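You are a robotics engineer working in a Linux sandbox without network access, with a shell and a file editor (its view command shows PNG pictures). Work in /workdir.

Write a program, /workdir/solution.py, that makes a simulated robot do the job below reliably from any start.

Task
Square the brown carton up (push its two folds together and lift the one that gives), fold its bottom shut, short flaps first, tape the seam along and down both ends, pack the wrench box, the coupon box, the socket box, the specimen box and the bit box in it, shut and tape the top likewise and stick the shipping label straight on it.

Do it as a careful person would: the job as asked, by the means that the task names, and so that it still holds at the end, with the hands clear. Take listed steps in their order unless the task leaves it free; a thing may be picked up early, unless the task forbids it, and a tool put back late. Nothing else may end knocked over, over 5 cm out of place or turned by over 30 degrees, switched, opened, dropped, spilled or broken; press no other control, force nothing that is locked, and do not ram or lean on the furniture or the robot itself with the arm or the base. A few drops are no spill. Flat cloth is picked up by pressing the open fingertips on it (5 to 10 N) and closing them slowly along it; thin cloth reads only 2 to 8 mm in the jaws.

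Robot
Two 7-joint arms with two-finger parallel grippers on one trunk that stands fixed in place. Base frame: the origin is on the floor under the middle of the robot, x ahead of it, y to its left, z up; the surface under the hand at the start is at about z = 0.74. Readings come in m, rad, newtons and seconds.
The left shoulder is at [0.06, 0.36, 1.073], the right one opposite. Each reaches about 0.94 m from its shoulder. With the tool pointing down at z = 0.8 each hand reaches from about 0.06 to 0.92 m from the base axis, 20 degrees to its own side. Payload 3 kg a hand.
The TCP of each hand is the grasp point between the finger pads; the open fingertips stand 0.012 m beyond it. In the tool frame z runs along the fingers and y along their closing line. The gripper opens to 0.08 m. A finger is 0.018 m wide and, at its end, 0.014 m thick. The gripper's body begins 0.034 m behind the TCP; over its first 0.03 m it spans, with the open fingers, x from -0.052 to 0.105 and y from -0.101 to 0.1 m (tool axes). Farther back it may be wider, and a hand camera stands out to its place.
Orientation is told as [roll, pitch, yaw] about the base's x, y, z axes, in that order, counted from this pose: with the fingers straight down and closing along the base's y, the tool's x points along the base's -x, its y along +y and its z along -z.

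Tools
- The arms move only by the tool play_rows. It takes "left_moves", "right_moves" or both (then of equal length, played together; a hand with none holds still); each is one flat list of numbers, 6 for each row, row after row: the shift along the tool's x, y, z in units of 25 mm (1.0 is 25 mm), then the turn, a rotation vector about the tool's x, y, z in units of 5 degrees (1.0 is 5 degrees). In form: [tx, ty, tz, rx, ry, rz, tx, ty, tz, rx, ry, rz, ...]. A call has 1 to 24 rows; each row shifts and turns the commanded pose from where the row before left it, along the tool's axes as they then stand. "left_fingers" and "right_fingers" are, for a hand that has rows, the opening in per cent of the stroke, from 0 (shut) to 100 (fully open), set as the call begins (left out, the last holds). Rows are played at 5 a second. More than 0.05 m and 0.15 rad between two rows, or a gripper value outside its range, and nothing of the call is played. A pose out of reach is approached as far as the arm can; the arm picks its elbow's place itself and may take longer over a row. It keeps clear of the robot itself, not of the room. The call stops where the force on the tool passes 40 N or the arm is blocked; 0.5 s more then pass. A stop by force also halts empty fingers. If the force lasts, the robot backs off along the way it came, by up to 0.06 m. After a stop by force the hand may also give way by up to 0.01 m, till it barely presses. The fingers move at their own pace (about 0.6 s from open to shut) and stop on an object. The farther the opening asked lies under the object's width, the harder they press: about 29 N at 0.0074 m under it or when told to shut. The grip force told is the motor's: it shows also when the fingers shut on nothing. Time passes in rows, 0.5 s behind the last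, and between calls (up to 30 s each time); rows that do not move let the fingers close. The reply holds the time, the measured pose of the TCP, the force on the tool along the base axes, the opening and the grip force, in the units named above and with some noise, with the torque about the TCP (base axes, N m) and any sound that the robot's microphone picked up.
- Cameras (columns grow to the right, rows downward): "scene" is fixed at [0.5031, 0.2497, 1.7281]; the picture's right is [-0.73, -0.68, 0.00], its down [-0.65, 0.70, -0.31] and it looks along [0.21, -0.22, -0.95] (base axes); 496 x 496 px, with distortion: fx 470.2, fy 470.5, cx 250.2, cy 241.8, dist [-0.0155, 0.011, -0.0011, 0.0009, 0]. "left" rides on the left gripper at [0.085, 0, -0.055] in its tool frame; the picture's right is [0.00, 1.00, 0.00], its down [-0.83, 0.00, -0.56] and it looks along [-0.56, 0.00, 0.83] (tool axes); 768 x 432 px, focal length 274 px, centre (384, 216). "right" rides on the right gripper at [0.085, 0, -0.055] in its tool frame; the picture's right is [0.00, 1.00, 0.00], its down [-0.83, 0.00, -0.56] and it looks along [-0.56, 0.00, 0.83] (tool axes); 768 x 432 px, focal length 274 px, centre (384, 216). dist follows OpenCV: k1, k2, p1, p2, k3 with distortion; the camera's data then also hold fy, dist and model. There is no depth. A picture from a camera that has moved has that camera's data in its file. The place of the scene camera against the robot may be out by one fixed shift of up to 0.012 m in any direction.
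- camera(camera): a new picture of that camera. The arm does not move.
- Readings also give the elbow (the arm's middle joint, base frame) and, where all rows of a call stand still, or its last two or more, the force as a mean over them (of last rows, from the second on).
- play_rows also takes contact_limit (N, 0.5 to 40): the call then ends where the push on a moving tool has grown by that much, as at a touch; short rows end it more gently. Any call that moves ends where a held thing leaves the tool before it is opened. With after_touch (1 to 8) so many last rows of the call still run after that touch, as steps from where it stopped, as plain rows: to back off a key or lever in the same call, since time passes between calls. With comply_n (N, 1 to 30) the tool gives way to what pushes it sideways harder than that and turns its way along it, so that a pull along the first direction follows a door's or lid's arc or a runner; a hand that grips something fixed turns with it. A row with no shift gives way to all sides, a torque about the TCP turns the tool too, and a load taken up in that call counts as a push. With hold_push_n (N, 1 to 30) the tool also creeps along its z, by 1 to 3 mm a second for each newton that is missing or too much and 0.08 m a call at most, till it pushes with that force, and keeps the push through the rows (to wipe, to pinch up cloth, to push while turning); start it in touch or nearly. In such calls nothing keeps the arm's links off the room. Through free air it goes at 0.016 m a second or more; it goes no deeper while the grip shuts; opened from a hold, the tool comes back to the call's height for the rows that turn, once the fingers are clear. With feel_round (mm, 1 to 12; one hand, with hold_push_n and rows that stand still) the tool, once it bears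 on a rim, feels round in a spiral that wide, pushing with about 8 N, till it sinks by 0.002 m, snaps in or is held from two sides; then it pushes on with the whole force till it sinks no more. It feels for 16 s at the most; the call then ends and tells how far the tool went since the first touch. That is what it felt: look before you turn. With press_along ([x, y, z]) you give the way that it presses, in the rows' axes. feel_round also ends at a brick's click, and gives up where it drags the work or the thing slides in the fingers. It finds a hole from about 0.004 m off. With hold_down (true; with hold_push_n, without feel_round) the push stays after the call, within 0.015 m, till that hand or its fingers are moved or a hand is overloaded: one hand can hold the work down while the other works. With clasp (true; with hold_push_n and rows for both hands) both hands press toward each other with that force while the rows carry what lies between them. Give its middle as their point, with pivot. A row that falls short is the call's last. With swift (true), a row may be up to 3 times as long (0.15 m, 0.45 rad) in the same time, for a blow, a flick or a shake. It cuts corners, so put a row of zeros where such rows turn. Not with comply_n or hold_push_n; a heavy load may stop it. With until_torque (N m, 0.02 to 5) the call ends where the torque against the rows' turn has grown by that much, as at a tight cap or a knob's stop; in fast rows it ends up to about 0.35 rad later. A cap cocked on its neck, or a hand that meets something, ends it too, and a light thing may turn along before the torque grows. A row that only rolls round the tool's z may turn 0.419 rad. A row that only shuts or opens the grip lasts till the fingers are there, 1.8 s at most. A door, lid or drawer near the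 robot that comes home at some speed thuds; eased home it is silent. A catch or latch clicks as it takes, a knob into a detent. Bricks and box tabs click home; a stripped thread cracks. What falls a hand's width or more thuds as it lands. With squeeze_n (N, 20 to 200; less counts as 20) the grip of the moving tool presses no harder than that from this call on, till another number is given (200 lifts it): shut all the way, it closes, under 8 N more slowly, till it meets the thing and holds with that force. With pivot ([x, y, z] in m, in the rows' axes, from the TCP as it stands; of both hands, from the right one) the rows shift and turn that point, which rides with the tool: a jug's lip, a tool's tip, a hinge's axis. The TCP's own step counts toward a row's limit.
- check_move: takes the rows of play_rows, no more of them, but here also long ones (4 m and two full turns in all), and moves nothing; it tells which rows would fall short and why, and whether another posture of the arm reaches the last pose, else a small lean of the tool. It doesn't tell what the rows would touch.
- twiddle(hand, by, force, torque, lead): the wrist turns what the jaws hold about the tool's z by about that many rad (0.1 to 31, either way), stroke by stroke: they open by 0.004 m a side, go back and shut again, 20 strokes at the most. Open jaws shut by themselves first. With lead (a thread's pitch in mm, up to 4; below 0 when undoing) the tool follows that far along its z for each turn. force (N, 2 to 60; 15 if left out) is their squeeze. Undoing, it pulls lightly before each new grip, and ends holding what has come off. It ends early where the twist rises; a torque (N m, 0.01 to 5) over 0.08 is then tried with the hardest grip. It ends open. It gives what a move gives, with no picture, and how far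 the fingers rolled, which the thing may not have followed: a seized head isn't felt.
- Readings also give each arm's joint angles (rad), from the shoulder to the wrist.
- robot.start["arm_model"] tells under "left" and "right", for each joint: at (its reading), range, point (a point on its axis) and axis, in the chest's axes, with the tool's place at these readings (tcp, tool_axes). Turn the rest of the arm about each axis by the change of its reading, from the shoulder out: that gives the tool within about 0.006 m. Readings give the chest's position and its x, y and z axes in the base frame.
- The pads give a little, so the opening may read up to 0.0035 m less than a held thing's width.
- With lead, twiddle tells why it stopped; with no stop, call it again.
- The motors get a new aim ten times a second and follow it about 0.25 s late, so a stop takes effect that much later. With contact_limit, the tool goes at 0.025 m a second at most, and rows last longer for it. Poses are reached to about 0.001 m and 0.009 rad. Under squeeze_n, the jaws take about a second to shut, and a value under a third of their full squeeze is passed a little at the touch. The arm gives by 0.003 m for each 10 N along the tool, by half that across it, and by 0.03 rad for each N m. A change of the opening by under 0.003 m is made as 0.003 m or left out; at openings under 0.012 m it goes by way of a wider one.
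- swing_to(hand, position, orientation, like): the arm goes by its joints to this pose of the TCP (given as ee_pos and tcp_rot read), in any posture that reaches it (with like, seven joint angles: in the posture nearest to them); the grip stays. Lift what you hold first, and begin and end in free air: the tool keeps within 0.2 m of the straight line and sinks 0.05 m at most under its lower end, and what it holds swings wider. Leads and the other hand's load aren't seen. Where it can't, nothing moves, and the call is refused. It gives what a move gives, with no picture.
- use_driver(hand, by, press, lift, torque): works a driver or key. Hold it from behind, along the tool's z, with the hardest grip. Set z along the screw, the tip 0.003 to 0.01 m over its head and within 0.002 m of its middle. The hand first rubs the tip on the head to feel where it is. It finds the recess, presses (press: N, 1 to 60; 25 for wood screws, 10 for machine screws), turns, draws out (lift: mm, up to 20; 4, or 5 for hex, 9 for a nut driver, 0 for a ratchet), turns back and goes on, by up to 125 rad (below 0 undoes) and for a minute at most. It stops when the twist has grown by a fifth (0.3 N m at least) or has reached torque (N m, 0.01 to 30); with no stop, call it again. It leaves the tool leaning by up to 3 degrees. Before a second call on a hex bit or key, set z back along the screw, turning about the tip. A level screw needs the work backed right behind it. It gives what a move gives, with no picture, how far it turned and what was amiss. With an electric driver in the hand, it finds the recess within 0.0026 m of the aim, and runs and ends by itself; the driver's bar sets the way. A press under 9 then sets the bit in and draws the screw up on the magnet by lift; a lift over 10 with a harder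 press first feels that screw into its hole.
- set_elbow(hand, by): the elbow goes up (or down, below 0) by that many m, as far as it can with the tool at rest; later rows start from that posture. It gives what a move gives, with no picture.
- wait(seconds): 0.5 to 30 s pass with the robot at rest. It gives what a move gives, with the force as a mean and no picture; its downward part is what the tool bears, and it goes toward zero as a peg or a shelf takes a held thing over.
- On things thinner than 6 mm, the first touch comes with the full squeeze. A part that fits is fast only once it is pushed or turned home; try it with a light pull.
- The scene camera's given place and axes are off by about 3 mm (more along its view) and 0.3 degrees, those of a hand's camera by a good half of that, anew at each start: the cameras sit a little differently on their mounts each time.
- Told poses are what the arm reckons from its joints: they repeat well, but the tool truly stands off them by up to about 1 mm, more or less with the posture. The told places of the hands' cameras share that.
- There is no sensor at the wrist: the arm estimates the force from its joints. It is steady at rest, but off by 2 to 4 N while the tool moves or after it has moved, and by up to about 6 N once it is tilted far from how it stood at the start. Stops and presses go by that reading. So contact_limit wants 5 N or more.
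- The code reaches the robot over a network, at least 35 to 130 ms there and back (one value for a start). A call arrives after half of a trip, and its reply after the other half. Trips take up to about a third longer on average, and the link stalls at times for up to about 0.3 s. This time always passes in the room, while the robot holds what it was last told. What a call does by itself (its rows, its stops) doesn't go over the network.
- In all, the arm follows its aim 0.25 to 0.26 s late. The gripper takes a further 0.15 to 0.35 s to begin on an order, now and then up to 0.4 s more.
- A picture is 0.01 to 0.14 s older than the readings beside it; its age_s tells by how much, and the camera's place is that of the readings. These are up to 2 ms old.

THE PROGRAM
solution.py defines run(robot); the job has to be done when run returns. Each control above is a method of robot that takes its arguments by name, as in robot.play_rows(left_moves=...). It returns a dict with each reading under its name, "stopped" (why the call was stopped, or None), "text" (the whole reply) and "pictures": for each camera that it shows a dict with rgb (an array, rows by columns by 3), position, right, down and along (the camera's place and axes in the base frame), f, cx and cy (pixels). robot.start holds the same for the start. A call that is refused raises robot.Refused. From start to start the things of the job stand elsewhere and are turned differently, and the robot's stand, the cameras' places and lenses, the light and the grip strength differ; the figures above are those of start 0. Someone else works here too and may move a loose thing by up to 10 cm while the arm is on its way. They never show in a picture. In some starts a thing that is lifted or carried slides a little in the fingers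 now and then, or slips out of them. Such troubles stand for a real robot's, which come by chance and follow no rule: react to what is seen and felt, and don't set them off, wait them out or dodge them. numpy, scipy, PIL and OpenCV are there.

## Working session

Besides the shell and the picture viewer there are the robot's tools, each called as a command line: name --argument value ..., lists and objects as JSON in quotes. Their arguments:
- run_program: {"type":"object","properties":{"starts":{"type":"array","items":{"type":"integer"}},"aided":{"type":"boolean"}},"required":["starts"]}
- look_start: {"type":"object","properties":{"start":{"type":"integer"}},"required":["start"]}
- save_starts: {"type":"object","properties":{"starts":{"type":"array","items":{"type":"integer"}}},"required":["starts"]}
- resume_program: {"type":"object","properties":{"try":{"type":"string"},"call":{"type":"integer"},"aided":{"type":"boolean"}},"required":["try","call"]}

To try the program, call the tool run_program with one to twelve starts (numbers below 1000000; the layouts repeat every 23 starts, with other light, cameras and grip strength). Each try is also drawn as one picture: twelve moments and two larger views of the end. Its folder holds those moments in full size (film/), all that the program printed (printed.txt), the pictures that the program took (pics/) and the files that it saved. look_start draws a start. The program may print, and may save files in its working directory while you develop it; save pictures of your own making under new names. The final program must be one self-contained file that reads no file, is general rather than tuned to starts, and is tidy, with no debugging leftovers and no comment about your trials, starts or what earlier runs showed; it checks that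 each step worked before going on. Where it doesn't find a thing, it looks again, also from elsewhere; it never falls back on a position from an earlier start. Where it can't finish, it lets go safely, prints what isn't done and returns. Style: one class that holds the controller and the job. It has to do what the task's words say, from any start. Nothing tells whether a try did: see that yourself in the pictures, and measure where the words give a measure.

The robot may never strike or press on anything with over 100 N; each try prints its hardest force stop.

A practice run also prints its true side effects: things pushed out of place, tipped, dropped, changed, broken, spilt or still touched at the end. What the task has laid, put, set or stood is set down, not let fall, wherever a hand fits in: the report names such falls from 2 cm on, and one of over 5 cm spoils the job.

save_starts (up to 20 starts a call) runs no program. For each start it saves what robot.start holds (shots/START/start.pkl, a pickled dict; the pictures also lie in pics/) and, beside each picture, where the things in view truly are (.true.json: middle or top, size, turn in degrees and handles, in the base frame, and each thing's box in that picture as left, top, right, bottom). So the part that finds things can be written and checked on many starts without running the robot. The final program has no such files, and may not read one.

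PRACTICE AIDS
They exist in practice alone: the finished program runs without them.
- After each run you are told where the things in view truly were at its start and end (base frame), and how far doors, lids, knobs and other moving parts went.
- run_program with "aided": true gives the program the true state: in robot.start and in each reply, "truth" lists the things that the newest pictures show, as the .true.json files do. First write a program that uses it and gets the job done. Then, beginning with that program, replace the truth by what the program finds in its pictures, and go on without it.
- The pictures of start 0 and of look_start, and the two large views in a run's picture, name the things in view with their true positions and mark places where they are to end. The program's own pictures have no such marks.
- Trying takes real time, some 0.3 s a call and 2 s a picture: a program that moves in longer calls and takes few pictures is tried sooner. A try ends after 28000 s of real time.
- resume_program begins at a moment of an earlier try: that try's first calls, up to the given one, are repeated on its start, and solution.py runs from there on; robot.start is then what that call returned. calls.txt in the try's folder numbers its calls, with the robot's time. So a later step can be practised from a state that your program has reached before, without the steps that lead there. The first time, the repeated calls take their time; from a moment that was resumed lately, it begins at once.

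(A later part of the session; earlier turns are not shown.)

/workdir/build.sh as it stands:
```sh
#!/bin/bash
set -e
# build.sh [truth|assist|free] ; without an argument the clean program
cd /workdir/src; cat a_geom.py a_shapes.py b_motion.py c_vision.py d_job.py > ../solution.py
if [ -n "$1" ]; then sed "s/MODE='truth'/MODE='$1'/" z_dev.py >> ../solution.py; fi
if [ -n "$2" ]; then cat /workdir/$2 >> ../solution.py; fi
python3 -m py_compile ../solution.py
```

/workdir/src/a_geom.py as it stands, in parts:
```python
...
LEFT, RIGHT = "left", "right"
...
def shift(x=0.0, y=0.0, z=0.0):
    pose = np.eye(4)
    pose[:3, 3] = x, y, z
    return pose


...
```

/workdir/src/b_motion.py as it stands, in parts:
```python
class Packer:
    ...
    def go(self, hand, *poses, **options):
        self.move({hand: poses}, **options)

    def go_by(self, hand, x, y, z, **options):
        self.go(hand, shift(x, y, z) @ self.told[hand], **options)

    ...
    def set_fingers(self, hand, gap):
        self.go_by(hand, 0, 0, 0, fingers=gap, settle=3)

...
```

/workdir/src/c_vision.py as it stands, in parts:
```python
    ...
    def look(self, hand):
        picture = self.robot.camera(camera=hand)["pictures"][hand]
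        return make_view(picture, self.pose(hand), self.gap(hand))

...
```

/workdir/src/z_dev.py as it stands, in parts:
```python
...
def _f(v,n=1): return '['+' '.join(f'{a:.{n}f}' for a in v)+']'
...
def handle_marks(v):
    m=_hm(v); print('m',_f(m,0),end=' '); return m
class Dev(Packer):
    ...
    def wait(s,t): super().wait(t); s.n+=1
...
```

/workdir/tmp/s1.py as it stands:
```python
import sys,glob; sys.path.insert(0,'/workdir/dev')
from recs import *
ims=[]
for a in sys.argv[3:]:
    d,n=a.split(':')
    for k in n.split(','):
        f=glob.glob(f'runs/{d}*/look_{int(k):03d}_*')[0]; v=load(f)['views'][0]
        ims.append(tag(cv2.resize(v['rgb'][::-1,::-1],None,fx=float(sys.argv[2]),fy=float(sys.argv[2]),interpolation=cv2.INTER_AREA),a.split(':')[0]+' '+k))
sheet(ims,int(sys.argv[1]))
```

```bash
cd /workdir && ls runs/054_start25 | head -80 | tr '\n' ' '; echo; sed -n 75,84p runs/054_start25/calls.txt | cut -c1-260; for d in runs/054_*; do echo $d; head -c 900 $d/printed.txt; echo; done
```

```text
calls.txt film film.png log.txt look_002_survey.pkl look_003_survey.pkl look_005_raise_walls.pkl look_006_raise_walls.pkl look_022_work_carton.pkl look_023_work_carton.pkl look_034_work_carton.pkl look_035_work_carton.pkl look_044_work_carton.pkl look_045_work_carton.pkl look_056_turn_lengthwise.pkl look_057_turn_lengthwise.pkl look_064_work_carton.pkl look_065_work_carton.pkl look_070_tape_seam.pkl look_071_tape_seam.pkl look_074_fetch_gun.pkl look_078_fetch_gun.pkl look_082_fetch_gun.pkl look_092_fetch_gun.pkl look_096_fetch_gun.pkl look_100_fetch_gun.pkl look_110_fetch_gun.pkl look_114_fetch_gun.pkl look_118_fetch_gun.pkl pics printed.txt solution.py 
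75 183.9 s play_rows
76 186.9 s play_rows
77 188.9 s play_rows
78 189.0 s camera
79 191.1 s play_rows
80 196.5 s play_rows
81 199.5 s play_rows
82 199.6 s camera
83 201.2 s play_rows
84 205.0 s play_rows
runs/054_start23
m [54 162] m [54 164] longer 4.8 wre f26 dip0 o0 y174; soc f16 dip0 o0 y99; cou f18 dip0 o0 y77; soc f105 dip0 o0 y100; spe f40 dip0 o0 y97; bit f19 dip6 o0 y174; 253 tape_seam:989 carton NOT FOUND [16] [16]
m [60 170] m [69 260] @ 267 ['fetch_gun:896'] Trouble in fetch_gun: the gun has slid in the fingers
m [62 170] m [71 260] @ 285 ['fetch_gun:896'] Trouble in fetch_gun: the gun has slid in the fingers
m [57 166] m [67 260] @ 303 ['fetch_gun:896'] Trouble in fetch_gun: the gun has slid in the fingers
m [58 167] m [69 260] @ 321 ['fetch_gun:896'] Trouble in fetch_gun: the gun has slid in the fingers
@ 328 ['tape_seam:996'] Trouble in tape_seam: could not take the tape gun
Not done: tape the top, stick the label on

runs/054_start24
m [59 170] m [59 172] longer 3.9 wre f32 dip0 o0 y174; cou f7 dip0 o0 y96; soc f42 dip0 o0 y121; spe f29 dip0 o0 y87; bit f11 dip10 o0 y161; @ 204 ['pack_box:1133', 'grip_box:1405', 'grip_box:1076'] Trouble in pack_box: the fingers missed the bit box
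@ 212 ['pack_box:1129', 'hover:1065', 'plan_grasp:1050'] Trouble in pack_box: the bit box is out of reach
@ 217 ['pack_box:1129', 'hover:1065', 'plan_grasp:1050'] Trouble in pack_box: the bit box is out of reach
@ 222 ['pack_box:1129', 'hover:1065', 'plan_grasp:1050'] Trouble in pack_box: the bit box is out of reach
@ 227 ['pack_box:1129', 'hover:1065', 'plan_grasp:1050'] Trouble in pack_box: the bit box is out of reach
@ 232 ['pack:1168'] Trouble in pack: could not pack the bit box
Not done: pack the boxes, shut the top, tape the top, stick the label on

runs/054_start25
m [53 166] m [48 244] @ 82 ['fetch_gun:896'] Trouble in fetch_gun: the gun has slid in the fingers
m [51 164] m [44 260] @ 100 ['fetch_gun:896'] Trouble in fetch_gun: the gun has slid in the fingers
m [49 163] m [47 168] 119 roll_tape:958 heard: thud
longer -11.1 131 roll_tape:976 stopped in row 14 (right hand): the held thing left the tool; the commanded pose is now th
@ 131 ['tape_seam:997', 'roll_tape:976', 'roll:953'] Trouble in tape_seam: the move was stopped: stopped in row 14 (right hand): the held thing left the tool; the commanded pose is now the measured one
Not done: tape the bottom, turn the carton upright, pack the boxes, shut the top, tape the top, stick the label on

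runs/054_start26
3 survey:620 wrench NOT FOUND [20 77] [13 60] [11 43]
34 work_carton:651 carton NOT FOUND [9] [12]
m [52 162] m [50 163] longer 1.8 wre f9 dip13 o0 y1; soc f7 dip0 o0 y93; cou f7 dip8 o0 y103; soc f130 dip0 o0 y94; spe f20 dip0 o0 y90; bit f31 dip10 o0 y4; m [58 165] m [58 168] longer 3.4 324 tape_seam:989 carton NOT FOUND [16] [16]
m [59 163] m [57 164] longer 4.4 378 take_label:1236 label NOT FOUND [28 63 1]
label [42 74] [-3 40] -0.7; label [36 78] [-3 43] -0.7; The carton is packed, taped and labelled.

runs/054_start27
3 survey:620 bit NOT FOUND [17 77] [18 78] [17 78]
6 survey:620 bit NOT FOUND [17 75] [19 76] [17 77]
9 survey:620 bit NOT FOUND [17 81] [16 78] [17 80]
12 survey:620 bit NOT FOUND [17 76] [19 75] [17 78]
@ 12 ['survey:622'] Trouble in survey: the bit box: something is not to be seen
Not done: find the things, square the carton up, shut the bottom, tape the bottom, turn the carton upright, pack the boxes, shut the top, tape the top, stick the label on

runs/054_start29
m [49 158] m [47 159] longer 1.6 wre f29 dip0 o0 y28; spe f11 dip0 o0 y107; cou f24 dip0 o0 y99; soc f98 dip0 o0 y83; spe finf dip0 o0 y107; bit f8 dip16 o-15 y17; m [50 153] m [48 155] longer 4.0 304 take_label:1236 label NOT FOUND [13 55 8]
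label [40 85] [-3 37] -0.0; @ 312 ['stick_label:1274', 'go:443', 'move:418'] Trouble in stick_label: the controller broke the call off; the robot may have moved
Not done: stick the label on

runs/054_start30
m [57 164] 88 fetch_gun:891 right hand out of reach, approached as far as the arm can: row 10 (row 10: the arm is stre
@ 88 ['fetch_gun:891', 'go:443', 'move:418'] Trouble in fetch_gun: the right hand fell short of its pose
m [54 169] 102 fetch_gun:891 right hand out of reach, approached as far as the arm can: row 9 (row 9: the arm is stretc
@ 102 ['fetch_gun:891', 'go:443', 'move:418'] Trouble in fetch_gun: the right hand fell short of its pose
m [56 168] 116 fetch_gun:891 right hand out of reach, approached as far as the arm can: row 9 (row 9: the arm is stretc
@ 116 ['fetch_gun:891', 'go:443', 'move:418'] Trouble in fetch_gun: the right hand fell short of its pose
m [54 168] 130 fetch_gun:891 right hand out of reach, approached as far as the arm can: row 9 (row 9: the arm is stretc
@ 130 ['fetch_gun:891', 'go:443', 'move:418'] Trouble in fetch_gun: the right hand fell short of its pos
runs/054_start5
m [50 155] m [50 156] longer 0.6 wre f25 dip0 o0 y161; 151 grip_box:1077 stopped in row 4 (left hand): the held thing left the tool; the commanded pose is now the 
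@ 151 ['pack_box:1133', 'grip_box:1405', 'grip_box:1077'] Trouble in pack_box: the move was stopped: stopped in row 4 (left hand): the held thing left the tool; the commanded pose is now the measured one
wre f24 dip0 o0 y161; spe f6 dip0 o0 y88; cou f29 dip0 o0 y99; soc f86 dip0 o0 y95; spe f83 dip0 o0 y88; bit f36 dip4 o0 y165; m [56 158] m [56 162] longer 2.5 318 take_label:1236 label NOT FOUND [25 42 2]
label [39 83] [7 39] -0.7; label [36 68] [8 37] -0.7; The carton is packed, taped and labelled.
```

```bash
cd /workdir && python3 tmp/s1.py 3 0.65 054_start25:78,82,92,96,100,110,114,118 && ls runs/054_start25/film
```

```text
00_0s.png
01_27s.png
02_50s.png
03_68s.png
04_88s.png
05_114s.png
06_130s.png
07_165s.png
08_199s.png
09_236s.png
10_279s.png
11_315s.png
```

View /workdir/tmp/m.png

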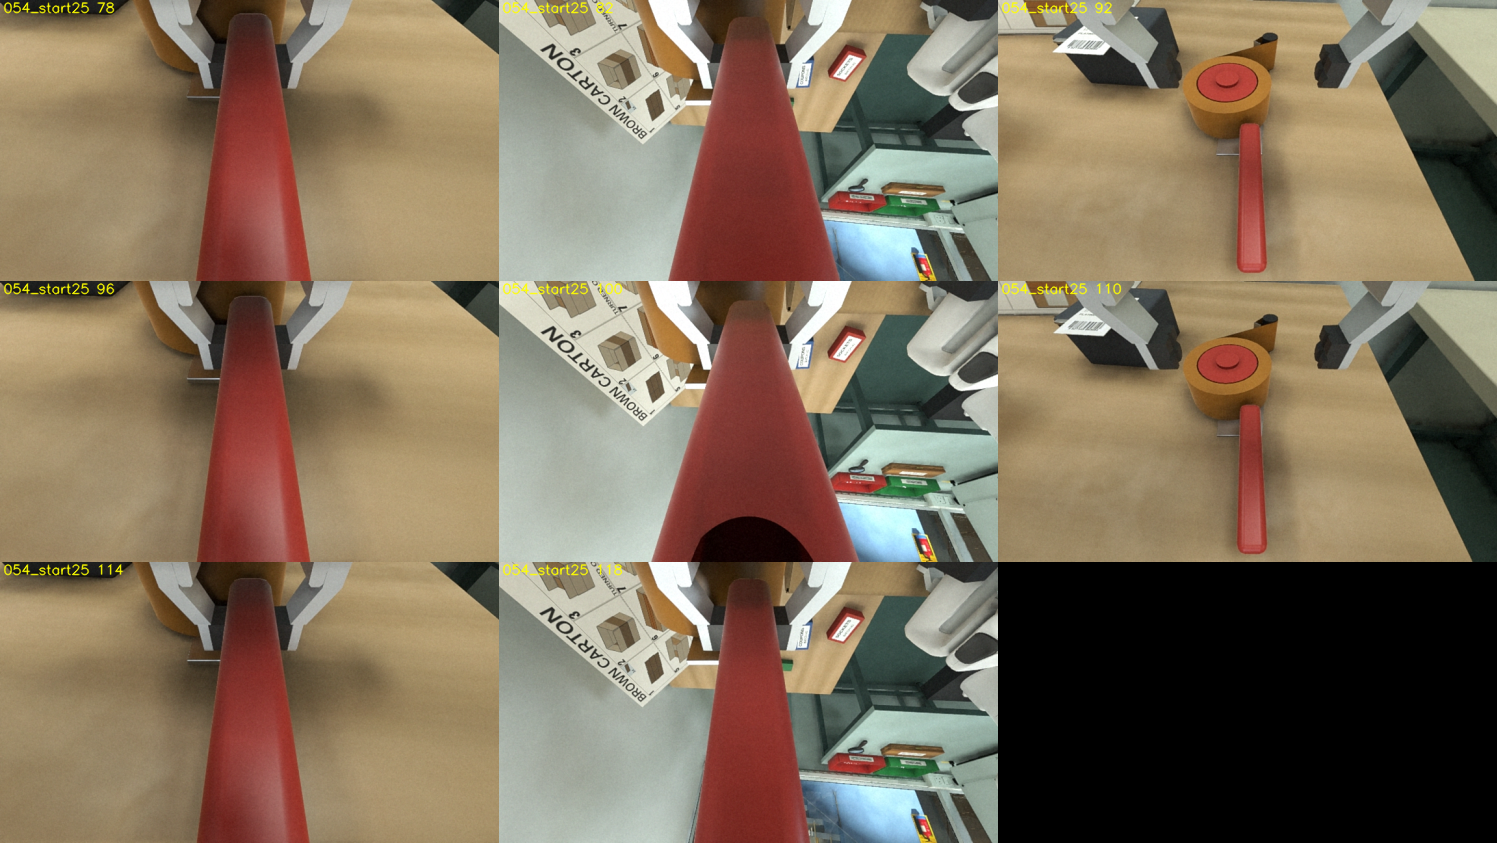

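```bash
cd /workdir && python3 -c "
import cv2,numpy as np
ims=[cv2.imread(f'runs/054_start25/film/{n}.png') for n in ('08_199s','09_236s','10_279s','11_315s')]
print(ims[0].shape)
cv2.imwrite('tmp/f.png',np.vstack([np.hstack(ims[:2]),np.hstack(ims[2:])]))"
```

```text
(400, 640, 3)
```

View /workdir/tmp/f.png

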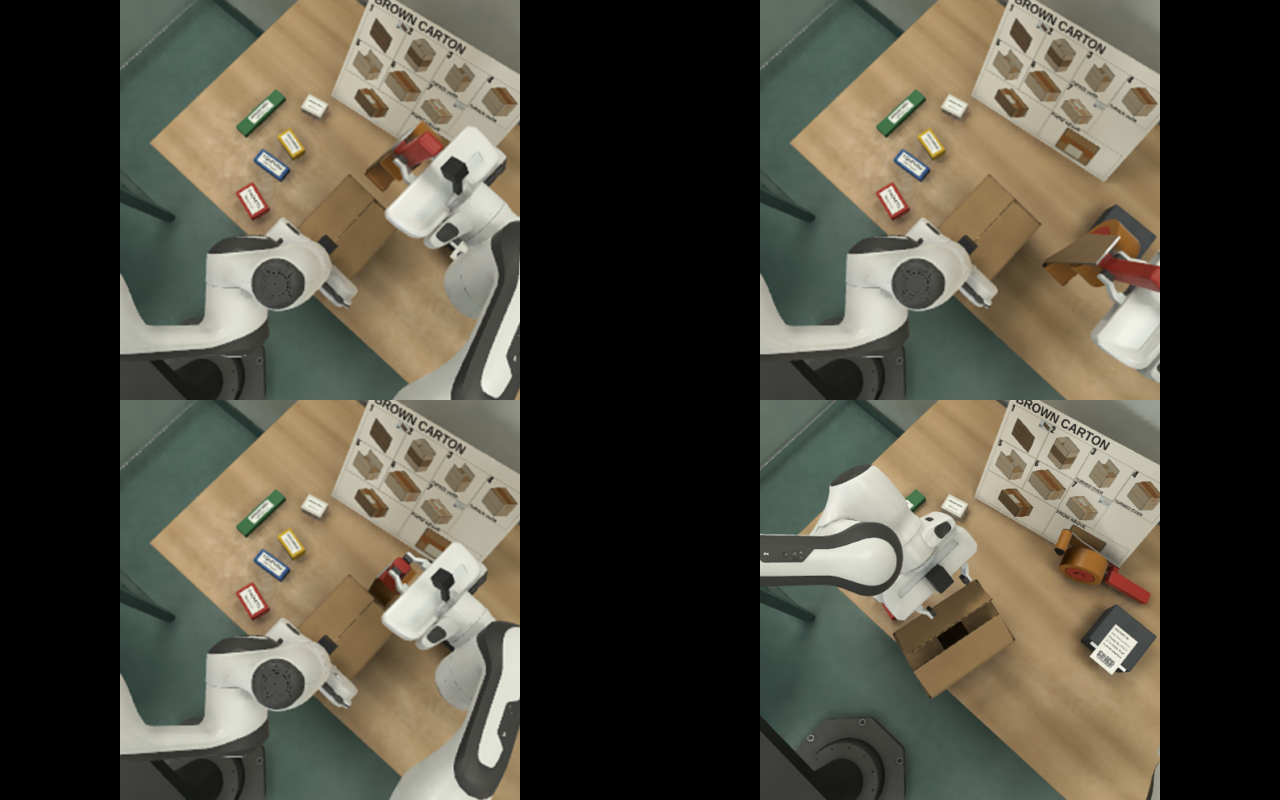

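```bash
cd /workdir && ls tmp/*.py | tr '\n' ' '; cat tmp/x1.py | head -40
cat > tmp/x2.py <<'E'

def run(robot):
    s=Dev(robot); R=RIGHT
    g=s.told[R].copy()
    def rep(t):
        r=s.reading; print(t,'F',_f(r['right_contact_force']),'T',_f(r['right_wrist_torque'],3),'grip',r['right_grasp_force'],end=' '); handle_marks(s.look(R)); print()
    for dx in (0.011,0.006,0.0,0.003,-0.003):
        p=g@shift(-dx)
        s.go(R,p,step=0.005,settle=2); s.wait(0.5); rep(f'dx {dx} open')
        s.set_fingers(R,0); s.wait(0.5); rep('shut')
        s.go_by(R,0,0,0.02,step=0.01,settle=2); s.wait(0.5); rep('2cm')
        s.go_by(R,0,0,0.1,settle=2); s.wait(0.5); rep('12cm')
        s.go(R,shift(z=0.02)@p); s.go(R,p,step=0.004,settle=2); s.set_fingers(R,0.04)
E
./build.sh dev tmp/x2.py
```

```text
tmp/b1.py tmp/c1.py tmp/g1.py tmp/g2.py tmp/h1.py tmp/h2.py tmp/k1.py tmp/k2.py tmp/mont.py tmp/s1.py tmp/s2.py tmp/s3.py tmp/t1.py tmp/t2.py tmp/t3.py tmp/tab.py tmp/v1.py tmp/v10.py tmp/v2.py tmp/v3.py tmp/v4.py tmp/v5.py tmp/v6.py tmp/v7.py tmp/v8.py tmp/v9.py tmp/vis.py tmp/x1.py def run(robot):
    s=Dev(robot); s.carton=place(0.670,-0.060,1.3); s.gun=place(0.889,-0.5,9.6); s.label=place(0.893,-0.345,0)
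    s.told[LEFT]=shift(z=-0.004)@s.told[LEFT]
    s.attempt(s.tape_seam,TOP_FACE) and s.attempt(s.stick_label)
```

resume_program --try "054_start25" --call 76

```text
start 25: the program ran to its end; ended at 285 s after 75 calls; force stops 0; side effects: sp carton back bottom is still touched; sp carton front bottom is still touched; picture: runs/055_start25/film.png
truly, at the start (base frame, m): brown carton middle [0.676, -0.018, 0.742], turned -89.0 degrees; wrench box middle [0.793, 0.32, 0.751], turned -2.0 degrees; brown carton inside top [0.634, -0.019, 0.818], turned -89.0 degrees; coupon box middle [0.707, 0.199, 0.752], turned -85.0 degrees; socket box middle [0.605, 0.168, 0.756], turned -106.0 degrees; specimen box middle [0.782, 0.198, 0.755], turned -104.0 degrees; bit box middle [0.899, 0.223, 0.754], turned -78.0 degrees; shipping label middle [0.863, -0.309, 0.815], turned -90.0 degrees; brown carton back bottom flap middle [0.594, -0.17, 0.751], turned to 0.0 degrees (shut 90.0, open 0.0); brown carton back wall middle [0.68, -0.168, 0.751], turned to 178.0 degrees (shut 90.0, open 0.0); brown carton front bottom flap middle [0.59, -0.02, 0.742], turned to 0.0 degrees (shut 90.0, open 0.0); brown carton left bottom flap middle [0.593, 0.01, 0.748], turned to 0.0 degrees (shut 90.0, open 0.0); brown carton back top flap middle [0.766, -0.166, 0.751], turned to 0.0 degrees (shut 90.0, open 0.0); brown carton left wall middle [0.676, 0.012, 0.748], turned to 2.0 degrees (shut 90.0, open 0.0); brown carton front top flap middle [0.763, -0.016, 0.742], turned to 0.0 degrees (shut 90.0, open 0.0); brown carton left top flap middle [0.758, 0.014, 0.748], turned to 0.0 degrees (shut 90.0, open 0.0)
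truly, at the end (base frame, m): brown carton middle [0.675, 0.015, 0.864], turned 178.0 degrees; wrench box middle [0.793, 0.32, 0.751], turned -2.0 degrees; brown carton inside top [0.673, -0.062, 0.906], turned 178.0 degrees; coupon box middle [0.707, 0.199, 0.752], turned -85.0 degrees; socket box middle [0.605, 0.168, 0.756], turned -106.0 degrees; specimen box middle [0.782, 0.198, 0.755], turned -104.0 degrees; bit box middle [0.899, 0.223, 0.754], turned -78.0 degrees; shipping label middle [0.863, -0.309, 0.815], turned -90.0 degrees; red tape gun middle [0.772, -0.504, 0.769], turned 5.0 degrees; brown carton back bottom flap middle [0.667, -0.1, 0.913], turned to 89.0 degrees (shut 90.0, open 0.0); brown carton front bottom flap middle [0.674, -0.023, 0.913], turned to 89.2 degrees (shut 90.0, open 0.0); brown carton back wall middle [0.666, -0.139, 0.864], turned to 91.9 degrees (shut 90.0, open 0.0); brown carton left bottom flap middle [0.739, -0.063, 0.907], turned to 91.4 degrees (shut 90.0, open 0.0); brown carton back top flap middle [0.666, -0.138, 0.778], turned to 1.0 degrees (shut 90.0, open 0.0); brown carton front top flap middle [0.675, 0.014, 0.778], turned to 0.9 degrees (shut 90.0, open 0.0); brown carton left wall middle [0.778, -0.065, 0.864], turned to 88.1 degrees (shut 90.0, open 0.0)
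truly, parts that move: brown carton back bottom flap turns from 90 (shut) to 0 (open) degrees: 0 at the start, -2.2 to 90 on the way, 89 at the end; brown carton back wall turns from 90 (shut) to 0 (open) degrees: 178 at the start, 45 to 178 on the way, 91.9 at the end; brown carton front bottom flap turns from 90 (shut) to 0 (open) degrees: 0 at the start, 0 to 89.3 on the way, 89.2 at the end; brown carton left bottom flap turns from 90 (shut) to 0 (open) degrees: 0 at the start, 0 to 151.5 on the way, 91.4 at the end; brown carton back top flap turns from 90 (shut) to 0 (open) degrees: 0 at the start, 0 to 2.4 on the way, 1 at the end; brown carton left wall turns from 90 (shut) to 0 (open) degrees: 2 at the start, 2 to 135 on the way, 88.1 at the end; brown carton front top flap turns from 90 (shut) to 0 (open) degrees: 0 at the start, 0 to 1.2 on the way, 0.9 at the end; brown carton left top flap turns from 90 (shut) to 0 (open) degrees: 0 at the start, 0 to 0 on the way, -0 at the end
dx 0.011 open F [0.0 0.6 -0.9] T [-0.050 -0.150 0.030] grip 0.1 m [39 167] 
shut F [-0.4 1.7 -0.3] T [-0.240 -0.120 0.110] grip 20.0 m [38 167] 
2cm F [0.4 1.8 -5.8] T [-0.200 0.240 0.000] grip 20.2 m [39 168] 
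12cm F [-0.3 0.5 -4.9] T [-0.090 0.110 0.120] grip 19.8 m [39 168] 
dx 0.006 open F [0.1 1.1 -0.7] T [0.060 -0.020 0.000] grip 0.0 m [46 168] 
shut F [-1.9 0.8 0.5] T [0.180 -0.010 0.060] grip 19.8 m [46 166] 
2cm F [0.2 -0.6 -4.5] T [0.010 0.160 -0.080] grip 20.4 m [46 166] 
12cm F [-0.7 0.1 -5.2] T [-0.080 0.180 0.060] grip 20.1 m [46 168] 
dx 0.0 open F [-0.4 0.1 0.7] T [0.110 -0.120 0.070] grip 0.2 m [54 168] 
shut F [-0.5 1.0 0.6] T [0.320 0.250 0.050] grip 19.7 m [54 168] 
2cm F [-0.3 0.3 -5.0] T [0.050 0.310 -0.140] grip 20.0 m [54 168] 
12cm F [0.1 0.5 -4.3] T [-0.110 0.240 0.120] grip 20.3 m [71 260] 
dx 0.003 open F [1.0 0.9 -0.7] T [-0.170 0.150 -0.010] grip 0.0 m [51 165] 
shut F [1.2 1.3 -0.4] T [-0.170 -0.200 0.150] grip 20.1 m [50 164] 
2cm F [-0.6 0.2 -4.9] T [-0.040 0.230 0.140] grip 19.6 m [50 164] 
12cm F [1.0 0.2 -4.8] T [0.070 0.310 0.240] grip 19.5 m [50 167] 
dx -0.003 open F [0.5 0.1 -1.8] T [0.140 -0.040 0.100] grip 0.0 m [59 166] 
shut F [1.0 -0.2 -1.0] T [0.240 0.290 0.010] grip 19.8 m [59 166] 
2cm F [0.7 0.1 -6.0] T [-0.040 0.230 0.090] grip 19.9 m [58 168] 
12cm F [0.6 0.8 -4.7] T [-0.080 0.360 0.040] grip 19.5 m [70 260]
```

```bash
cd /workdir && tail -12 runs/054_start29/log.txt | cut -c1-220; tail -8 runs/054_start29/calls.txt; sed -n 1268,1277p runs/054_start29/solution.py; grep -h -E "carton (ok|NOT)" runs/054_*/log.txt | sed -E 's/ (back|front|left|right)\..*//' | awk '{print $2,$4,$5,$6,$7,$8,$9}' | sed -E 's/:[0-9]+//; s/\[0\.[0-9]+.*//' | sort | awk '{k=$1; a[k]=a[k]" |"; for(i=2;i<=NF;i++) a[k]=a[k]" "$i} END{for(k in a) print k,a[k]}' | sed 's/| ok//g'
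```

```text
304 take_label:1236 label NOT FOUND [13 55 8] 
305 lay_label:1246 699s r e[-3.2 -1.1 0.4] F[-1 -2 1] g0.3 q[1.0 0.4 -0.5 2.0 -0.5 0.2 -0.5]
306 lay_label:1247 701s r e[-3.5 0.0 0.6] F[0 -0 1] g0.3 q[1.0 0.5 -0.5 2.0 -0.6 0.1 -0.5]
307 lay_label:1248 705s r e[-4.2 -0.3 1.0] F[-1 -4 5] g0.3 q[1.1 0.6 -0.7 2.1 -0.6 -0.0 -0.3]
308 lay_label:1250 707s r e[-4.5 -0.6 0.7] F[-0 -2 -0] g14.2 q[1.1 0.6 -0.6 2.1 -0.6 0.0 -0.3]
309 lay_label:1251 710s r e[-4.2 -0.1 0.1] F[-0 -1 1] g14.2 q[1.3 0.6 -0.8 2.2 -0.7 -0.0 -0.2]
310 lay_label:1252 711s r e[-4.6 -0.3 0.4] F[0 -2 1] g14.2 q[1.3 0.4 -0.8 2.3 -0.7 0.1 -0.3]
311 stick_label:1271 look right
312 stick_label:1274 711s r e[-113.3 -0.8 51.6] F[0 -2 1] g14.2 q[1.3 0.4 -0.8 2.3 -0.7 0.1 -0.3]
313 withdraw:465 718s r e[103.5 0.6 -52.3] F[1 -2 -0] g29.3 q[0.9 0.7 -0.4 1.7 0.3 0.7 0.3]
314 withdraw:466 719s r e[125.0 0.3 -44.1] F[1 -2 1] g29.3 q[0.9 0.6 -0.5 1.7 0.3 0.8 0.3]
315 withdraw:467 721s r e[120.3 -18.9 -49.9] F[-1 -1 1] g29.3 q[0.9 0.5 -0.5 1.7 0.2 0.8 0.3]
307 705.4 s play_rows
308 706.8 s play_rows
309 710.0 s play_rows
310 711.4 s play_rows
311 711.6 s camera
312 718.0 s play_rows
313 719.4 s play_rows
314 720.9 s play_rows
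        else:
            raise RuntimeError("could not take the label")
        self.lay_label(self.carton @ shift(0, 0.037, TOP_FACE - 0.0015))
        self.search("the label on the carton", [RIGHT], self.see_laid_label)
        for x in (0.035, 0, -0.035):
            dab = self.label @ shift(x, 0, TOP_FACE + TIP) @ turn(Y, -10) @ CAMERA_BEHIND
            self.go(RIGHT, shift(z=0.02) @ dab, fingers=0.02)
            self.go(RIGHT, shift(z=-0.004) @ dab, step=0.005, settle=3)
            self.go(RIGHT, shift(z=0.02) @ dab)
        self.go_by(RIGHT, 0, -0.1, 0.12)
survey   [21]  [22]  [22]  [23]  [23]  [23]  [23]  [25]
drag_flat   [17]  [18]  [18]  [19]  [20]  [22]
tape_seam  | NOT FOUND [16] [16] | NOT FOUND [16] [16]  [16]  [17]  [17]  [17]  [18]  [18]  [18]  [19]  [19]  [19]  [20]  [22]
turn_lengthwise   [19]  [19]  [20]  [20]  [20]  [22]  [22]
raise_walls   [20]  [20]  [20]  [21]  [21]  [21]  [22]  [22]
shut_top   [19]  [19]  [20]  [21]
work_carton  | NOT FOUND [9] [12]  [18]  [19]  [19] [12] [11]  [20] [14]  [20] [15]  [20] [17]  [21]  [21]  [21]  [21] [11] [11]  [21] [11] [11]  [21] [18] [18]  [21] [19] [19]  [22]  [22]  [22]  [22] [11] [10]  [22] [11] [10]  [22] [11] [11]  [22] [16]  [22] [18] [18]  [22] [19] [18]  [22] [19] [19]  [22] [19] [20]  [22] [19] [20]  [22] [20] [20]  [22] [20] [21]  [22] [9] [10]  [23] [18]  [23] [19] [19]  [23] [19] [19]  [23] [20] [19]  [23] [20] [20]  [23] [21] [21]  [24] [21] [22]  [24] [22] [22]  [25] [22] [22]  [25] [22] [22]  [25] [22] [23]
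stick_label   [24]  [25]
is_taped   [23]  [25]  [25]  [26]  [27]  [27]  [27]  [27]  [28]
```

```bash
cd /workdir && sed -n 28,45p runs/054_start26/log.txt | cut -c1-250; python3 tmp/s1.py 2 0.9 054_start26:33,34,323,324 2>&1 | tail -1; ls runs/054_start26 | grep -E "look_0[23]|look_32"
```

```text
17 raise_walls:716 carton ok [21] [0.702 -0.040] 0.1 moved [2 0] err [1.0 1.5] 0.1d back.b:0 back.t:0 back.w:178 front.b:0 front.t:0 left.b:0 left.t:0 left.w:2 right.b:0 right.t:0 right.w:2
18 raise_walls:717 37s l e[0.1 -0.3 -0.4] F[0 -0 -1] g40.0 q[0.0 0.9 0.4 1.6 -0.3 0.7 -1.0] r e[-0.4 -0.2 0.5] F[-0 0 2] g40.0 q[-0.3 0.7 0.3 1.8 -0.2 0.6 -1.5]
19 raise_walls:718 38s l e[-0.4 -0.7 -0.2] F[1 -1 0] g40.0 q[0.0 0.9 0.4 1.6 -0.3 0.7 -1.0] r e[-0.5 -0.6 -0.1] F[-0 0 1] g40.0 q[-0.3 0.8 0.3 1.8 -0.2 0.6 -1.4]
20 raise_walls:719 40s l e[-0.3 -0.6 -0.2] F[1 -2 0] g40.0 q[0.0 0.9 0.4 1.6 -0.3 0.6 -1.0] r e[-0.2 -0.3 0.4] F[-0 -0 2] g40.0 q[-0.3 0.8 0.3 1.8 -0.2 0.6 -1.4]
21 raise_walls:720 42s l e[0.3 1.5 0.2] F[0 3 1] g40.0 q[0.1 1.0 0.4 1.6 -0.3 0.7 -1.0] r e[-0.2 -2.2 0.3] F[-1 -5 1] g40.0 q[-0.2 0.8 0.3 1.8 -0.2 0.6 -1.4]
22 raise_walls:721 45s l e[0.0 0.4 -0.1] F[0 0 -1] g40.0 q[0.1 1.0 0.4 1.5 -0.3 0.7 -1.0] r e[-0.3 -0.0 1.0] F[-0 -0 0] g40.0 q[-0.2 0.7 0.3 1.8 -0.2 0.6 -1.4]
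23 raise_walls:723 50s l e[0.2 -0.7 -0.2] F[1 -2 -1] g40.0 q[0.1 1.0 0.4 1.6 -0.3 0.7 -1.0] r e[-0.2 -0.1 0.9] F[-0 -2 -0] g40.0 q[-0.2 0.6 0.4 1.8 -0.1 0.8 -1.3]
24 raise_walls:723 52s l e[0.2 -0.6 -0.2] F[1 -2 -1] g40.0 q[0.1 1.0 0.4 1.6 -0.3 0.7 -1.0] r e[-0.6 0.5 1.0] F[-1 -1 0] g40.0 q[-0.1 0.6 0.4 1.8 -0.1 0.8 -1.2]
25 raise_walls:726 53s l e[-0.3 -0.7 -0.9] F[1 -1 0] g40.0 q[0.0 0.9 0.4 1.6 -0.3 0.7 -1.0]
26 raise_walls:727 55s l e[-0.3 0.0 -0.5] F[1 -1 -3] g40.0 q[-0.2 0.6 0.5 1.8 -0.2 0.8 -1.2]
27 raise_walls:735 60s r e[-0.4 0.3 0.5] F[0 -1 2] g40.0 q[0.1 0.7 0.4 1.6 -0.2 0.8 -1.1]
29 raise_walls:737 71s r e[-0.2 0.4 0.7] F[-2 1 0] g40.0 q[-0.1 0.5 0.4 1.8 -0.1 0.8 -1.3]
30 raise_walls:738 72s r e[-0.1 0.2 0.8] F[-1 0 -1] g40.0 q[-0.2 0.5 0.4 1.8 -0.1 0.9 -1.3]
31 raise_walls:739 74s l e[-0.1 0.5 -0.2] F[0 -0 0] g40.0 q[-0.3 0.4 0.5 1.8 -0.1 1.0 -1.3] r e[-0.3 0.4 0.3] F[0 -0 -0] g40.0 q[-0.2 0.4 0.4 1.7 -0.0 1.1 -1.4]
32 work_carton:650 76s l e[0.2 -0.3 -0.6] F[-0 0 -0] g79.9 q[-0.0 0.6 0.6 1.4 -0.3 1.3 -1.0] r e[0.0 0.3 1.2] F[-0 -1 0] g79.9 q[-0.2 0.4 0.4 1.7 -0.2 1.1 -1.3]
33 work_carton:651 look left
34 work_carton:651 look right
34 work_carton:651 carton NOT FOUND [9] [12] back.b:0 back.t:0 back.w:178 front.b:0 front.t:0 left.b:0 left.t:0 left.w:2 right.b:0 right.t:0 right.w:2
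look_033_work_carton.pkl
look_034_work_carton.pkl
look_036_raise_walls.pkl
look_037_raise_walls.pkl
look_323_tape_seam.pkl
look_324_tape_seam.pkl
look_326_tape_seam.pkl
look_327_tape_seam.pkl
```

```bash
cd /workdir && for r in 054_start26 054_start5 053_start9; do echo $r; grep -E "take_label|lay_label|stick_label" runs/$r/log.txt | grep -v look | cut -c1-120 | sed -n 1,18p; done; grep -E "take_label" runs/054_start29/log.txt | cut -c1-120
```

```text
054_start26
370 stick_label:1263 849s l e[2.9 -1.8 -0.4] F[1 -1 -1] g79.7 q[-0.3 0.4 0.5 1.9 -0.2 1.0 -1.2]
371 take_label:1229 851s r e[-4.0 1.2 -1.4] F[-1 -1 0] g79.9 q[0.5 0.6 -0.4 1.8 -0.5 0.3 -0.5]
372 take_label:1230 label ok [38 74 46] [0.880 -0.305] -27.5 moved [1 -2] err [-1.5 0.0] -0.5d 
373 take_label:1231 853s r e[-4.3 1.2 -1.4] F[-2 -1 -0] g65.9 q[0.4 0.8 -0.4 1.6 -0.5 0.3 -0.5]
374 take_label:1232 854s r e[-5.0 1.2 -2.5] F[-2 -0 0] g65.9 q[0.4 0.9 -0.3 1.5 -0.5 0.3 -0.5]
375 take_label:1233 857s r e[-3.6 0.1 2.2] F[1 -2 7] g0.3 q[0.4 0.9 -0.3 1.5 -0.5 0.3 -0.5]
376 take_label:1234 859s r e[-4.2 1.0 -2.4] F[-1 -1 -0] g0.3 q[0.3 0.8 -0.3 1.5 -0.4 0.4 -0.5]
377 take_label:1235 860s r e[-2.9 0.6 -1.9] F[-1 0 -0] g0.3 q[0.4 0.6 -0.3 1.7 -0.4 0.4 -0.6]
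378 take_label:1236 label NOT FOUND [28 63 1] 
379 lay_label:1246 864s r e[-3.9 0.5 0.3] F[-1 -1 1] g0.3 q[0.7 0.4 -0.3 2.0 -0.7 0.3 -0.5]
380 lay_label:1247 865s r e[-4.4 0.8 0.7] F[-2 0 2] g0.3 q[0.8 0.5 -0.3 2.0 -0.8 0.2 -0.4]
381 lay_label:1248 870s r e[-4.4 0.4 3.9] F[-2 -1 6] g0.3 q[0.9 0.6 -0.5 2.0 -0.9 0.1 -0.1]
382 lay_label:1250 871s r e[-5.0 -0.0 0.8] F[-2 -0 2] g14.3 q[0.9 0.6 -0.5 2.0 -0.9 0.1 -0.1]
383 lay_label:1251 874s r e[-4.9 0.2 0.9] F[-1 0 0] g14.3 q[1.1 0.5 -0.6 2.2 -1.0 0.0 0.0]
384 lay_label:1252 876s r e[-4.6 -0.3 1.1] F[-2 -3 1] g14.3 q[1.1 0.4 -0.6 2.2 -0.9 0.2 -0.1]
386 stick_label:1274 880s r e[-5.7 1.1 0.0] F[-0 -1 0] g20.5 q[0.7 0.7 -0.2 1.6 0.1 0.7 0.4]
387 stick_label:1275 882s r e[-5.3 1.2 3.6] F[-4 -2 8] g20.3 q[0.7 0.7 -0.2 1.6 0.1 0.7 0.4]
388 stick_label:1276 883s r e[-5.6 0.4 -1.1] F[0 -1 -0] g20.5 q[0.7 0.7 -0.2 1.6 0.1 0.7 0.4]
054_start5
310 stick_label:1263 718s l e[-0.3 -0.9 0.4] F[-3 -3 0] g79.6 q[-0.2 0.3 0.4 1.9 -0.1 1.0 -1.3]
311 take_label:1229 720s r e[-1.3 -3.1 -1.5] F[1 -0 -2] g80.0 q[0.3 0.7 -0.2 1.7 0.0 0.2 -1.4]
312 take_label:1230 label ok [38 88 43] [0.907 -0.286] 1.0 moved [-6 3] err [-0.5 3.5] 1.0d 
313 take_label:1231 723s r e[-2.2 -3.2 -1.8] F[2 -3 -2] g65.9 q[0.2 0.8 -0.1 1.6 0.0 0.1 -1.4]
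314 take_label:1232 724s r e[-2.8 -4.1 -2.7] F[-0 -3 0] g65.9 q[0.1 1.0 -0.1 1.4 -0.0 0.1 -1.4]
315 take_label:1233 726s r e[0.5 -4.1 4.9] F[5 -3 6] g0.4 q[0.2 1.0 -0.1 1.4 -0.0 0.1 -1.4]
316 take_label:1234 728s r e[-2.1 -3.6 -2.2] F[1 -2 -3] g0.4 q[0.1 0.9 -0.1 1.4 -0.0 0.2 -1.4]
317 take_label:1235 730s r e[-1.3 -3.1 -1.4] F[1 -1 -2] g0.4 q[0.2 0.6 -0.1 1.7 0.0 0.2 -1.5]
318 take_label:1236 label NOT FOUND [25 42 2] 
319 lay_label:1246 733s r e[1.5 -1.0 -0.9] F[1 -2 -1] g0.4 q[1.1 0.5 -0.6 2.0 -0.3 0.2 -0.8]
320 lay_label:1247 735s r e[1.2 -1.4 -0.8] F[0 -2 -1] g0.4 q[1.0 0.6 -0.6 2.0 -0.3 0.1 -0.7]
321 lay_label:1248 739s r e[0.9 -1.5 5.3] F[1 -5 10] g0.4 q[1.2 0.7 -0.7 2.1 -0.3 -0.0 -0.6]
322 lay_label:1250 741s r e[0.1 -1.0 -0.7] F[-2 -2 -2] g14.4 q[1.1 0.6 -0.6 2.1 -0.3 -0.0 -0.6]
323 lay_label:1251 744s r e[0.8 -1.2 -0.7] F[1 -0 -1] g14.4 q[1.3 0.6 -0.8 2.3 -0.3 -0.1 -0.6]
324 lay_label:1252 745s r e[0.7 -0.6 -0.6] F[0 -0 -4] g14.4 q[1.4 0.5 -0.8 2.3 -0.3 0.0 -0.6]
326 stick_label:1274 750s r e[0.8 -1.9 -1.0] F[1 -3 -3] g20.3 q[1.0 0.8 -0.6 1.5 0.5 0.8 0.2]
327 stick_label:1275 752s r e[0.2 -1.5 3.2] F[-3 -3 8] g20.3 q[0.9 0.9 -0.6 1.5 0.5 0.7 0.2]
328 stick_label:1276 753s r e[0.9 -3.0 -1.8] F[0 -4 -2] g20.3 q[1.0 0.8 -0.6 1.5 0.5 0.8 0.2]
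053_start9
47 stick_label:1205 713s l e[-1.0 0.0 -0.1] F[0 1 -0] g79.6 q[0.1 0.3 0.1 1.9 -0.0 0.9 -1.4]
48 stick_label:1210 715s r e[-0.7 0.3 0.2] F[-1 -2 2] g79.9 q[0.2 0.6 -0.1 1.8 0.0 0.1 -1.5]
49 stick_label:1211 label ok [38 85 45] [0.893 -0.344] 0.0 moved [0 1] err [0.5 1.0] 0.0d 
50 stick_label:1212 718s r e[-0.4 0.3 0.9] F[-0 -0 4] g65.9 q[0.1 0.8 -0.0 1.7 0.0 0.0 -1.6]
51 stick_label:1213 719s r e[-0.5 0.7 0.7] F[-0 1 3] g65.9 q[0.0 0.9 -0.0 1.5 0.0 0.1 -1.5]
52 stick_label:1214 721s r e[1.0 1.0 5.4] F[2 2 9] g0.4 q[0.0 0.9 -0.0 1.5 0.0 0.1 -1.5]
53 stick_label:1215 724s r e[0.2 0.4 0.8] F[-0 1 3] g0.4 q[0.0 0.8 -0.0 1.5 -0.0 0.2 -1.5]
54 stick_label:1216 726s r e[0.1 0.4 0.5] F[-2 1 4] g0.4 q[0.1 0.6 -0.1 1.8 0.0 0.2 -1.6]
56 stick_label:1226 729s r e[-0.8 -0.3 -1.1] F[-0 0 2] g0.4 q[1.1 0.5 -0.6 2.0 -0.3 0.2 -0.7]
57 stick_label:1227 730s r e[-1.1 0.2 -1.4] F[-2 -1 4] g0.4 q[1.1 0.6 -0.6 2.0 -0.3 0.1 -0.7]
58 stick_label:1228 735s r e[-0.4 -0.3 4.6] F[-0 2 15] g0.4 q[1.2 0.7 -0.7 2.1 -0.3 -0.0 -0.6]
59 stick_label:1230 736s r e[-1.0 -0.2 -1.0] F[-2 1 3] g14.4 q[1.2 0.7 -0.7 2.1 -0.3 0.0 -0.6]
60 stick_label:1231 739s r e[-1.3 -0.7 -1.3] F[-1 -1 3] g14.4 q[1.3 0.6 -0.8 2.2 -0.3 -0.0 -0.5]
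61 stick_label:1232 741s r e[-1.2 -0.3 -1.6] F[-2 2 0] g14.4 q[1.4 0.5 -0.9 2.2 -0.3 0.1 -0.6]
63 stick_label:1236 745s r e[-1.1 -0.2 -1.6] F[1 0 1] g20.5 q[1.0 0.8 -0.6 1.6 0.5 0.8 0.2]
64 stick_label:1237 747s r e[-1.2 -0.2 4.7] F[-1 -1 14] g20.2 q[1.0 0.9 -0.6 1.6 0.5 0.7 0.2]
65 stick_label:1238 748s r e[-1.8 -0.6 -1.7] F[-1 0 -0] g20.5 q[1.0 0.8 -0.6 1.6 0.5 0.8 0.2]
66 stick_label:1236 749s r e[-1.9 0.2 -1.4] F[0 2 2] g20.5 q[1.0 0.7 -0.6 1.7 0.5 0.7 0.2]
297 take_label:1229 685s r e[-4.1 -1.3 -1.6] F[-0 -3 2] g79.8 q[0.1 0.7 -0.1 1.6 -0.2 0.2 -1.2]
298 take_label:1230 look right
298 take_label:1230 label ok [37 89 49] [0.940 -0.333] -3.9 moved [0 2] err [1.0 0.5] 0.1d 
299 take_label:1231 688s r e[-4.5 -0.6 -1.3] F[2 -0 2] g65.9 q[0.1 0.9 -0.0 1.4 -0.2 0.2 -1.3]
300 take_label:1232 690s r e[-4.7 -0.9 -1.9] F[-1 -2 2] g65.9 q[0.0 1.1 -0.0 1.3 -0.2 0.2 -1.3]
301 take_label:1233 692s r e[-4.2 -1.3 1.4] F[-1 -3 4] g0.3 q[0.0 1.1 -0.0 1.3 -0.2 0.2 -1.3]
302 take_label:1234 694s r e[-4.3 -0.8 -0.7] F[-0 -1 -1] g0.3 q[0.0 1.0 -0.0 1.3 -0.2 0.3 -1.3]
303 take_label:1235 696s r e[-3.9 -0.7 -0.6] F[2 -2 -0] g0.3 q[0.1 0.7 -0.0 1.5 -0.1 0.3 -1.3]
304 take_label:1236 look right
304 take_label:1236 label NOT FOUND [13 55 8] 
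```

```bash
cd /workdir && sed -n 45,56p runs/054_start26/log.txt | cut -c1-200;  grep -h "raise_walls:72[01]" runs/054_*/log.txt | sed -E 's/ q\[[^]]*\]//g' | cut -c1-200; ls dev; sed -n 1,60p dev/recs.py
```

```text
34 work_carton:651 carton NOT FOUND [9] [12] back.b:0 back.t:0 back.w:178 front.b:0 front.t:0 left.b:0 left.t:0 left.w:2 right.b:0 right.t:0 right.w:2
34 work_carton:651 carton ok [18] [0.704 -0.041] -0.1 moved [43 -44] err [1.5 5.0] -0.1d back.b:0 back.t:0 back.w:178 front.b:0 front.t:0 left.b:0 left.t:0 left.w:2 right.b:0 right.t:0 right.w:2
35 raise_walls:715 84s l e[-0.0 -0.3 -0.6] F[0 0 0] g79.9 q[-0.0 0.8 0.5 1.6 -0.3 0.8 -1.0] r e[-0.4 0.1 0.6] F[0 0 0] g79.9 q[-0.3 0.6 0.4 1.8 -0.1 0.7 -1.5]
36 raise_walls:716 look left
37 raise_walls:716 look right
37 raise_walls:716 carton ok [22] [0.704 -0.045] 0.1 moved [0 -4] err [1.5 1.0] 0.1d back.b:0 back.t:0 back.w:178 front.b:0 front.t:0 left.b:0 left.t:0 left.w:2 right.b:0 right.t:0 right.w:2
38 raise_walls:717 88s l e[0.0 -0.5 -0.7] F[0 -1 -0] g40.0 q[-0.0 0.9 0.5 1.6 -0.4 0.7 -1.0] r e[0.3 -0.1 0.7] F[-0 1 -0] g40.0 q[-0.3 0.7 0.3 1.8 -0.2 0.6 -1.5]
39 raise_walls:718 90s l e[0.1 -0.5 -0.7] F[-0 1 -1] g40.0 q[0.0 1.0 0.4 1.6 -0.4 0.7 -1.0] r e[0.1 0.2 0.7] F[-1 0 2] g40.0 q[-0.3 0.8 0.3 1.8 -0.2 0.6 -1.5]
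40 raise_walls:719 91s l e[0.6 -0.2 -0.5] F[0 1 -0] g40.0 q[0.0 1.0 0.4 1.6 -0.4 0.7 -1.0] r e[0.1 -0.0 0.5] F[-0 1 2] g40.0 q[-0.3 0.8 0.3 1.8 -0.2 0.6 -1.5]
41 raise_walls:720 93s l e[1.2 1.5 -0.6] F[-1 5 -0] g40.0 q[0.0 1.0 0.4 1.5 -0.4 0.7 -1.0] r e[-0.0 -2.2 0.8] F[-0 -4 1] g40.0 q[-0.2 0.8 0.3 1.8 -0.2 0.6 -1.4]
42 raise_walls:721 96s l e[2.5 7.5 -0.2] F[-1 16 2] g40.0 q[0.0 1.0 0.4 1.5 -0.4 0.7 -1.0] r e[0.4 -8.7 1.8] F[-0 -15 1] g40.0 q[-0.2 0.7 0.3 1.8 -0.2 0.6 -1.4]
43 raise_walls:723 102s l e[3.4 5.0 4.0] F[-0 12 6] g40.0 q[0.0 1.0 0.4 1.5 -0.4 0.7 -1.0] r e[0.6 -4.2 1.4] F[-0 -9 1] g40.0 q[-0.2 0.6 0.4 1.8 -0.1 0.8 -1.3]
18 raise_walls:720 37s l e[0.1 1.8 -0.4] F[-1 5 -1] g40.0 r e[-0.9 -2.2 0.7] F[-0 -5 -0] g40.0
19 raise_walls:721 40s l e[1.2 7.8 -0.4] F[-2 17 0] g40.0 r e[-0.0 -8.4 1.3] F[-1 -18 1] g40.0
18 raise_walls:720 36s l e[0.2 1.7 -0.1] F[-0 4 1] g40.0 r e[0.5 -3.0 0.4] F[0 -6 0] g40.0
19 raise_walls:721 39s l e[1.4 7.9 -0.2] F[-1 15 2] g40.0 r e[1.0 -9.2 2.5] F[-1 -19 1] g40.0
10 raise_walls:720 24s l e[0.6 2.1 0.1] F[-1 6 2] g39.9 r e[0.3 -2.8 -0.3] F[0 -5 0] g39.9
11 raise_walls:721 27s l e[1.5 8.7 0.2] F[-1 18 3] g39.9 r e[1.1 -9.0 0.5] F[0 -18 2] g40.1
21 raise_walls:720 42s l e[0.3 1.5 0.2] F[0 3 1] g40.0 r e[-0.2 -2.2 0.3] F[-1 -5 1] g40.0
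22 raise_walls:721 45s l e[0.0 0.4 -0.1] F[0 0 -1] g40.0 r e[-0.3 -0.0 1.0] F[-0 -0 0] g40.0
41 raise_walls:720 93s l e[1.2 1.5 -0.6] F[-1 5 -0] g40.0 r e[-0.0 -2.2 0.8] F[-0 -4 1] g40.0
42 raise_walls:721 96s l e[2.5 7.5 -0.2] F[-1 16 2] g40.0 r e[0.4 -8.7 1.8] F[-0 -15 1] g40.0
18 raise_walls:720 36s l e[0.1 2.2 -1.1] F[-1 6 -1] g40.0 r e[-0.4 -2.4 0.8] F[1 -7 0] g40.0
19 raise_walls:721 39s l e[1.5 8.7 -1.2] F[-2 16 1] g40.0 r e[0.6 -8.0 1.4] F[1 -19 2] g40.0
18 raise_walls:720 37s l e[0.1 2.1 -0.0] F[0 4 1] g40.0 r e[-0.0 -2.3 0.5] F[0 -5 0] g40.0
19 raise_walls:721 40s l e[1.4 7.8 -0.0] F[-1 16 3] g40.0 r e[1.0 -8.6 1.7] F[1 -14 0] g40.0
18 raise_walls:720 38s l e[0.5 2.0 -0.9] F[-3 5 -2] g40.2 r e[0.7 -2.7 0.6] F[0 -7 0] g40.2
19 raise_walls:721 41s l e[1.9 8.2 -1.3] F[-2 15 2] g40.2 r e[1.2 -8.6 1.9] F[-2 -17 -0] g40.2
flip.py
fold.py
gun.py
kin.py
label.py
lib.py
log.sh
mk.sh
probe.py
qt.py
recs.py
sheet.py
sq.py
tape.py
top.py
import pickle,glob,cv2,numpy as np
def load(f):
    r=pickle.load(open(f,'rb')); r['file']=f
    for v in r['views']: v['rgb']=cv2.imdecode(v['rgb'],cv2.IMREAD_UNCHANGED)
    return r
def sheet(ims,cols,out='/workdir/tmp/m.png'):
    rows=[ims[i:i+cols] for i in range(0,len(ims),cols)]
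    W=np.zeros((sum(max(i.shape[0] for i in r) for r in rows),max(sum(i.shape[1] for i in r) for r in rows),3),np.uint8); y=0
    for r in rows:
        x=0
        for i in r: W[y:y+i.shape[0],x:x+i.shape[1]]=i; x+=i.shape[1]
        y+=max(i.shape[0] for i in r)
    cv2.imwrite(out,W[...,::-1])
def tag(im,t):
    im=np.ascontiguousarray(im); cv2.putText(im,t,(3,12),cv2.FONT_HERSHEY_SIMPLEX,0.45,(255,255,0),1,cv2.LINE_AA); return im
import sys; sys.path.insert(0,'/workdir')
import solution as S
def views(r): return [{**S.make_view(v,v['hand'],v['gap']),'rgb':v['rgb']} for v in r['views']]
def draw(v,items,sc=1,crop=False,edges=False):
    im=v['rgb'].copy() if not edges else np.repeat(v['edges'].max(0)[...,None],3,2)
    im=np.where(v['free'][...,None]>0,im,im//2).astype(np.uint8)
    im=cv2.resize(im,None,fx=sc,fy=sc,interpolation=cv2.INTER_CUBIC if sc>1 else cv2.INTER_AREA); U=[]
    for shape,pose,col in items:
        p,_=S.outline(shape,S.apply(np.linalg.inv(pose),v['eye']))
        u=(S.project(v,S.apply(pose,p))+.5)*sc-.5; U.append(u)
        for a in u:
            if np.abs(a).max()<5000: cv2.circle(im,tuple(np.rint(a*16).astype(int).tolist()),14,col,-1,cv2.LINE_AA,4)
    if crop:
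        U=np.vstack(U); lo=np.clip(U.min(0)-25,0,np.array(im.shape[1::-1])-40).astype(int); hi=np.maximum(U.max(0)+25,40).astype(int); im=im[lo[1]:hi[1],lo[0]:hi[0]]
    return np.ascontiguousarray(im[::-1,::-1])
```

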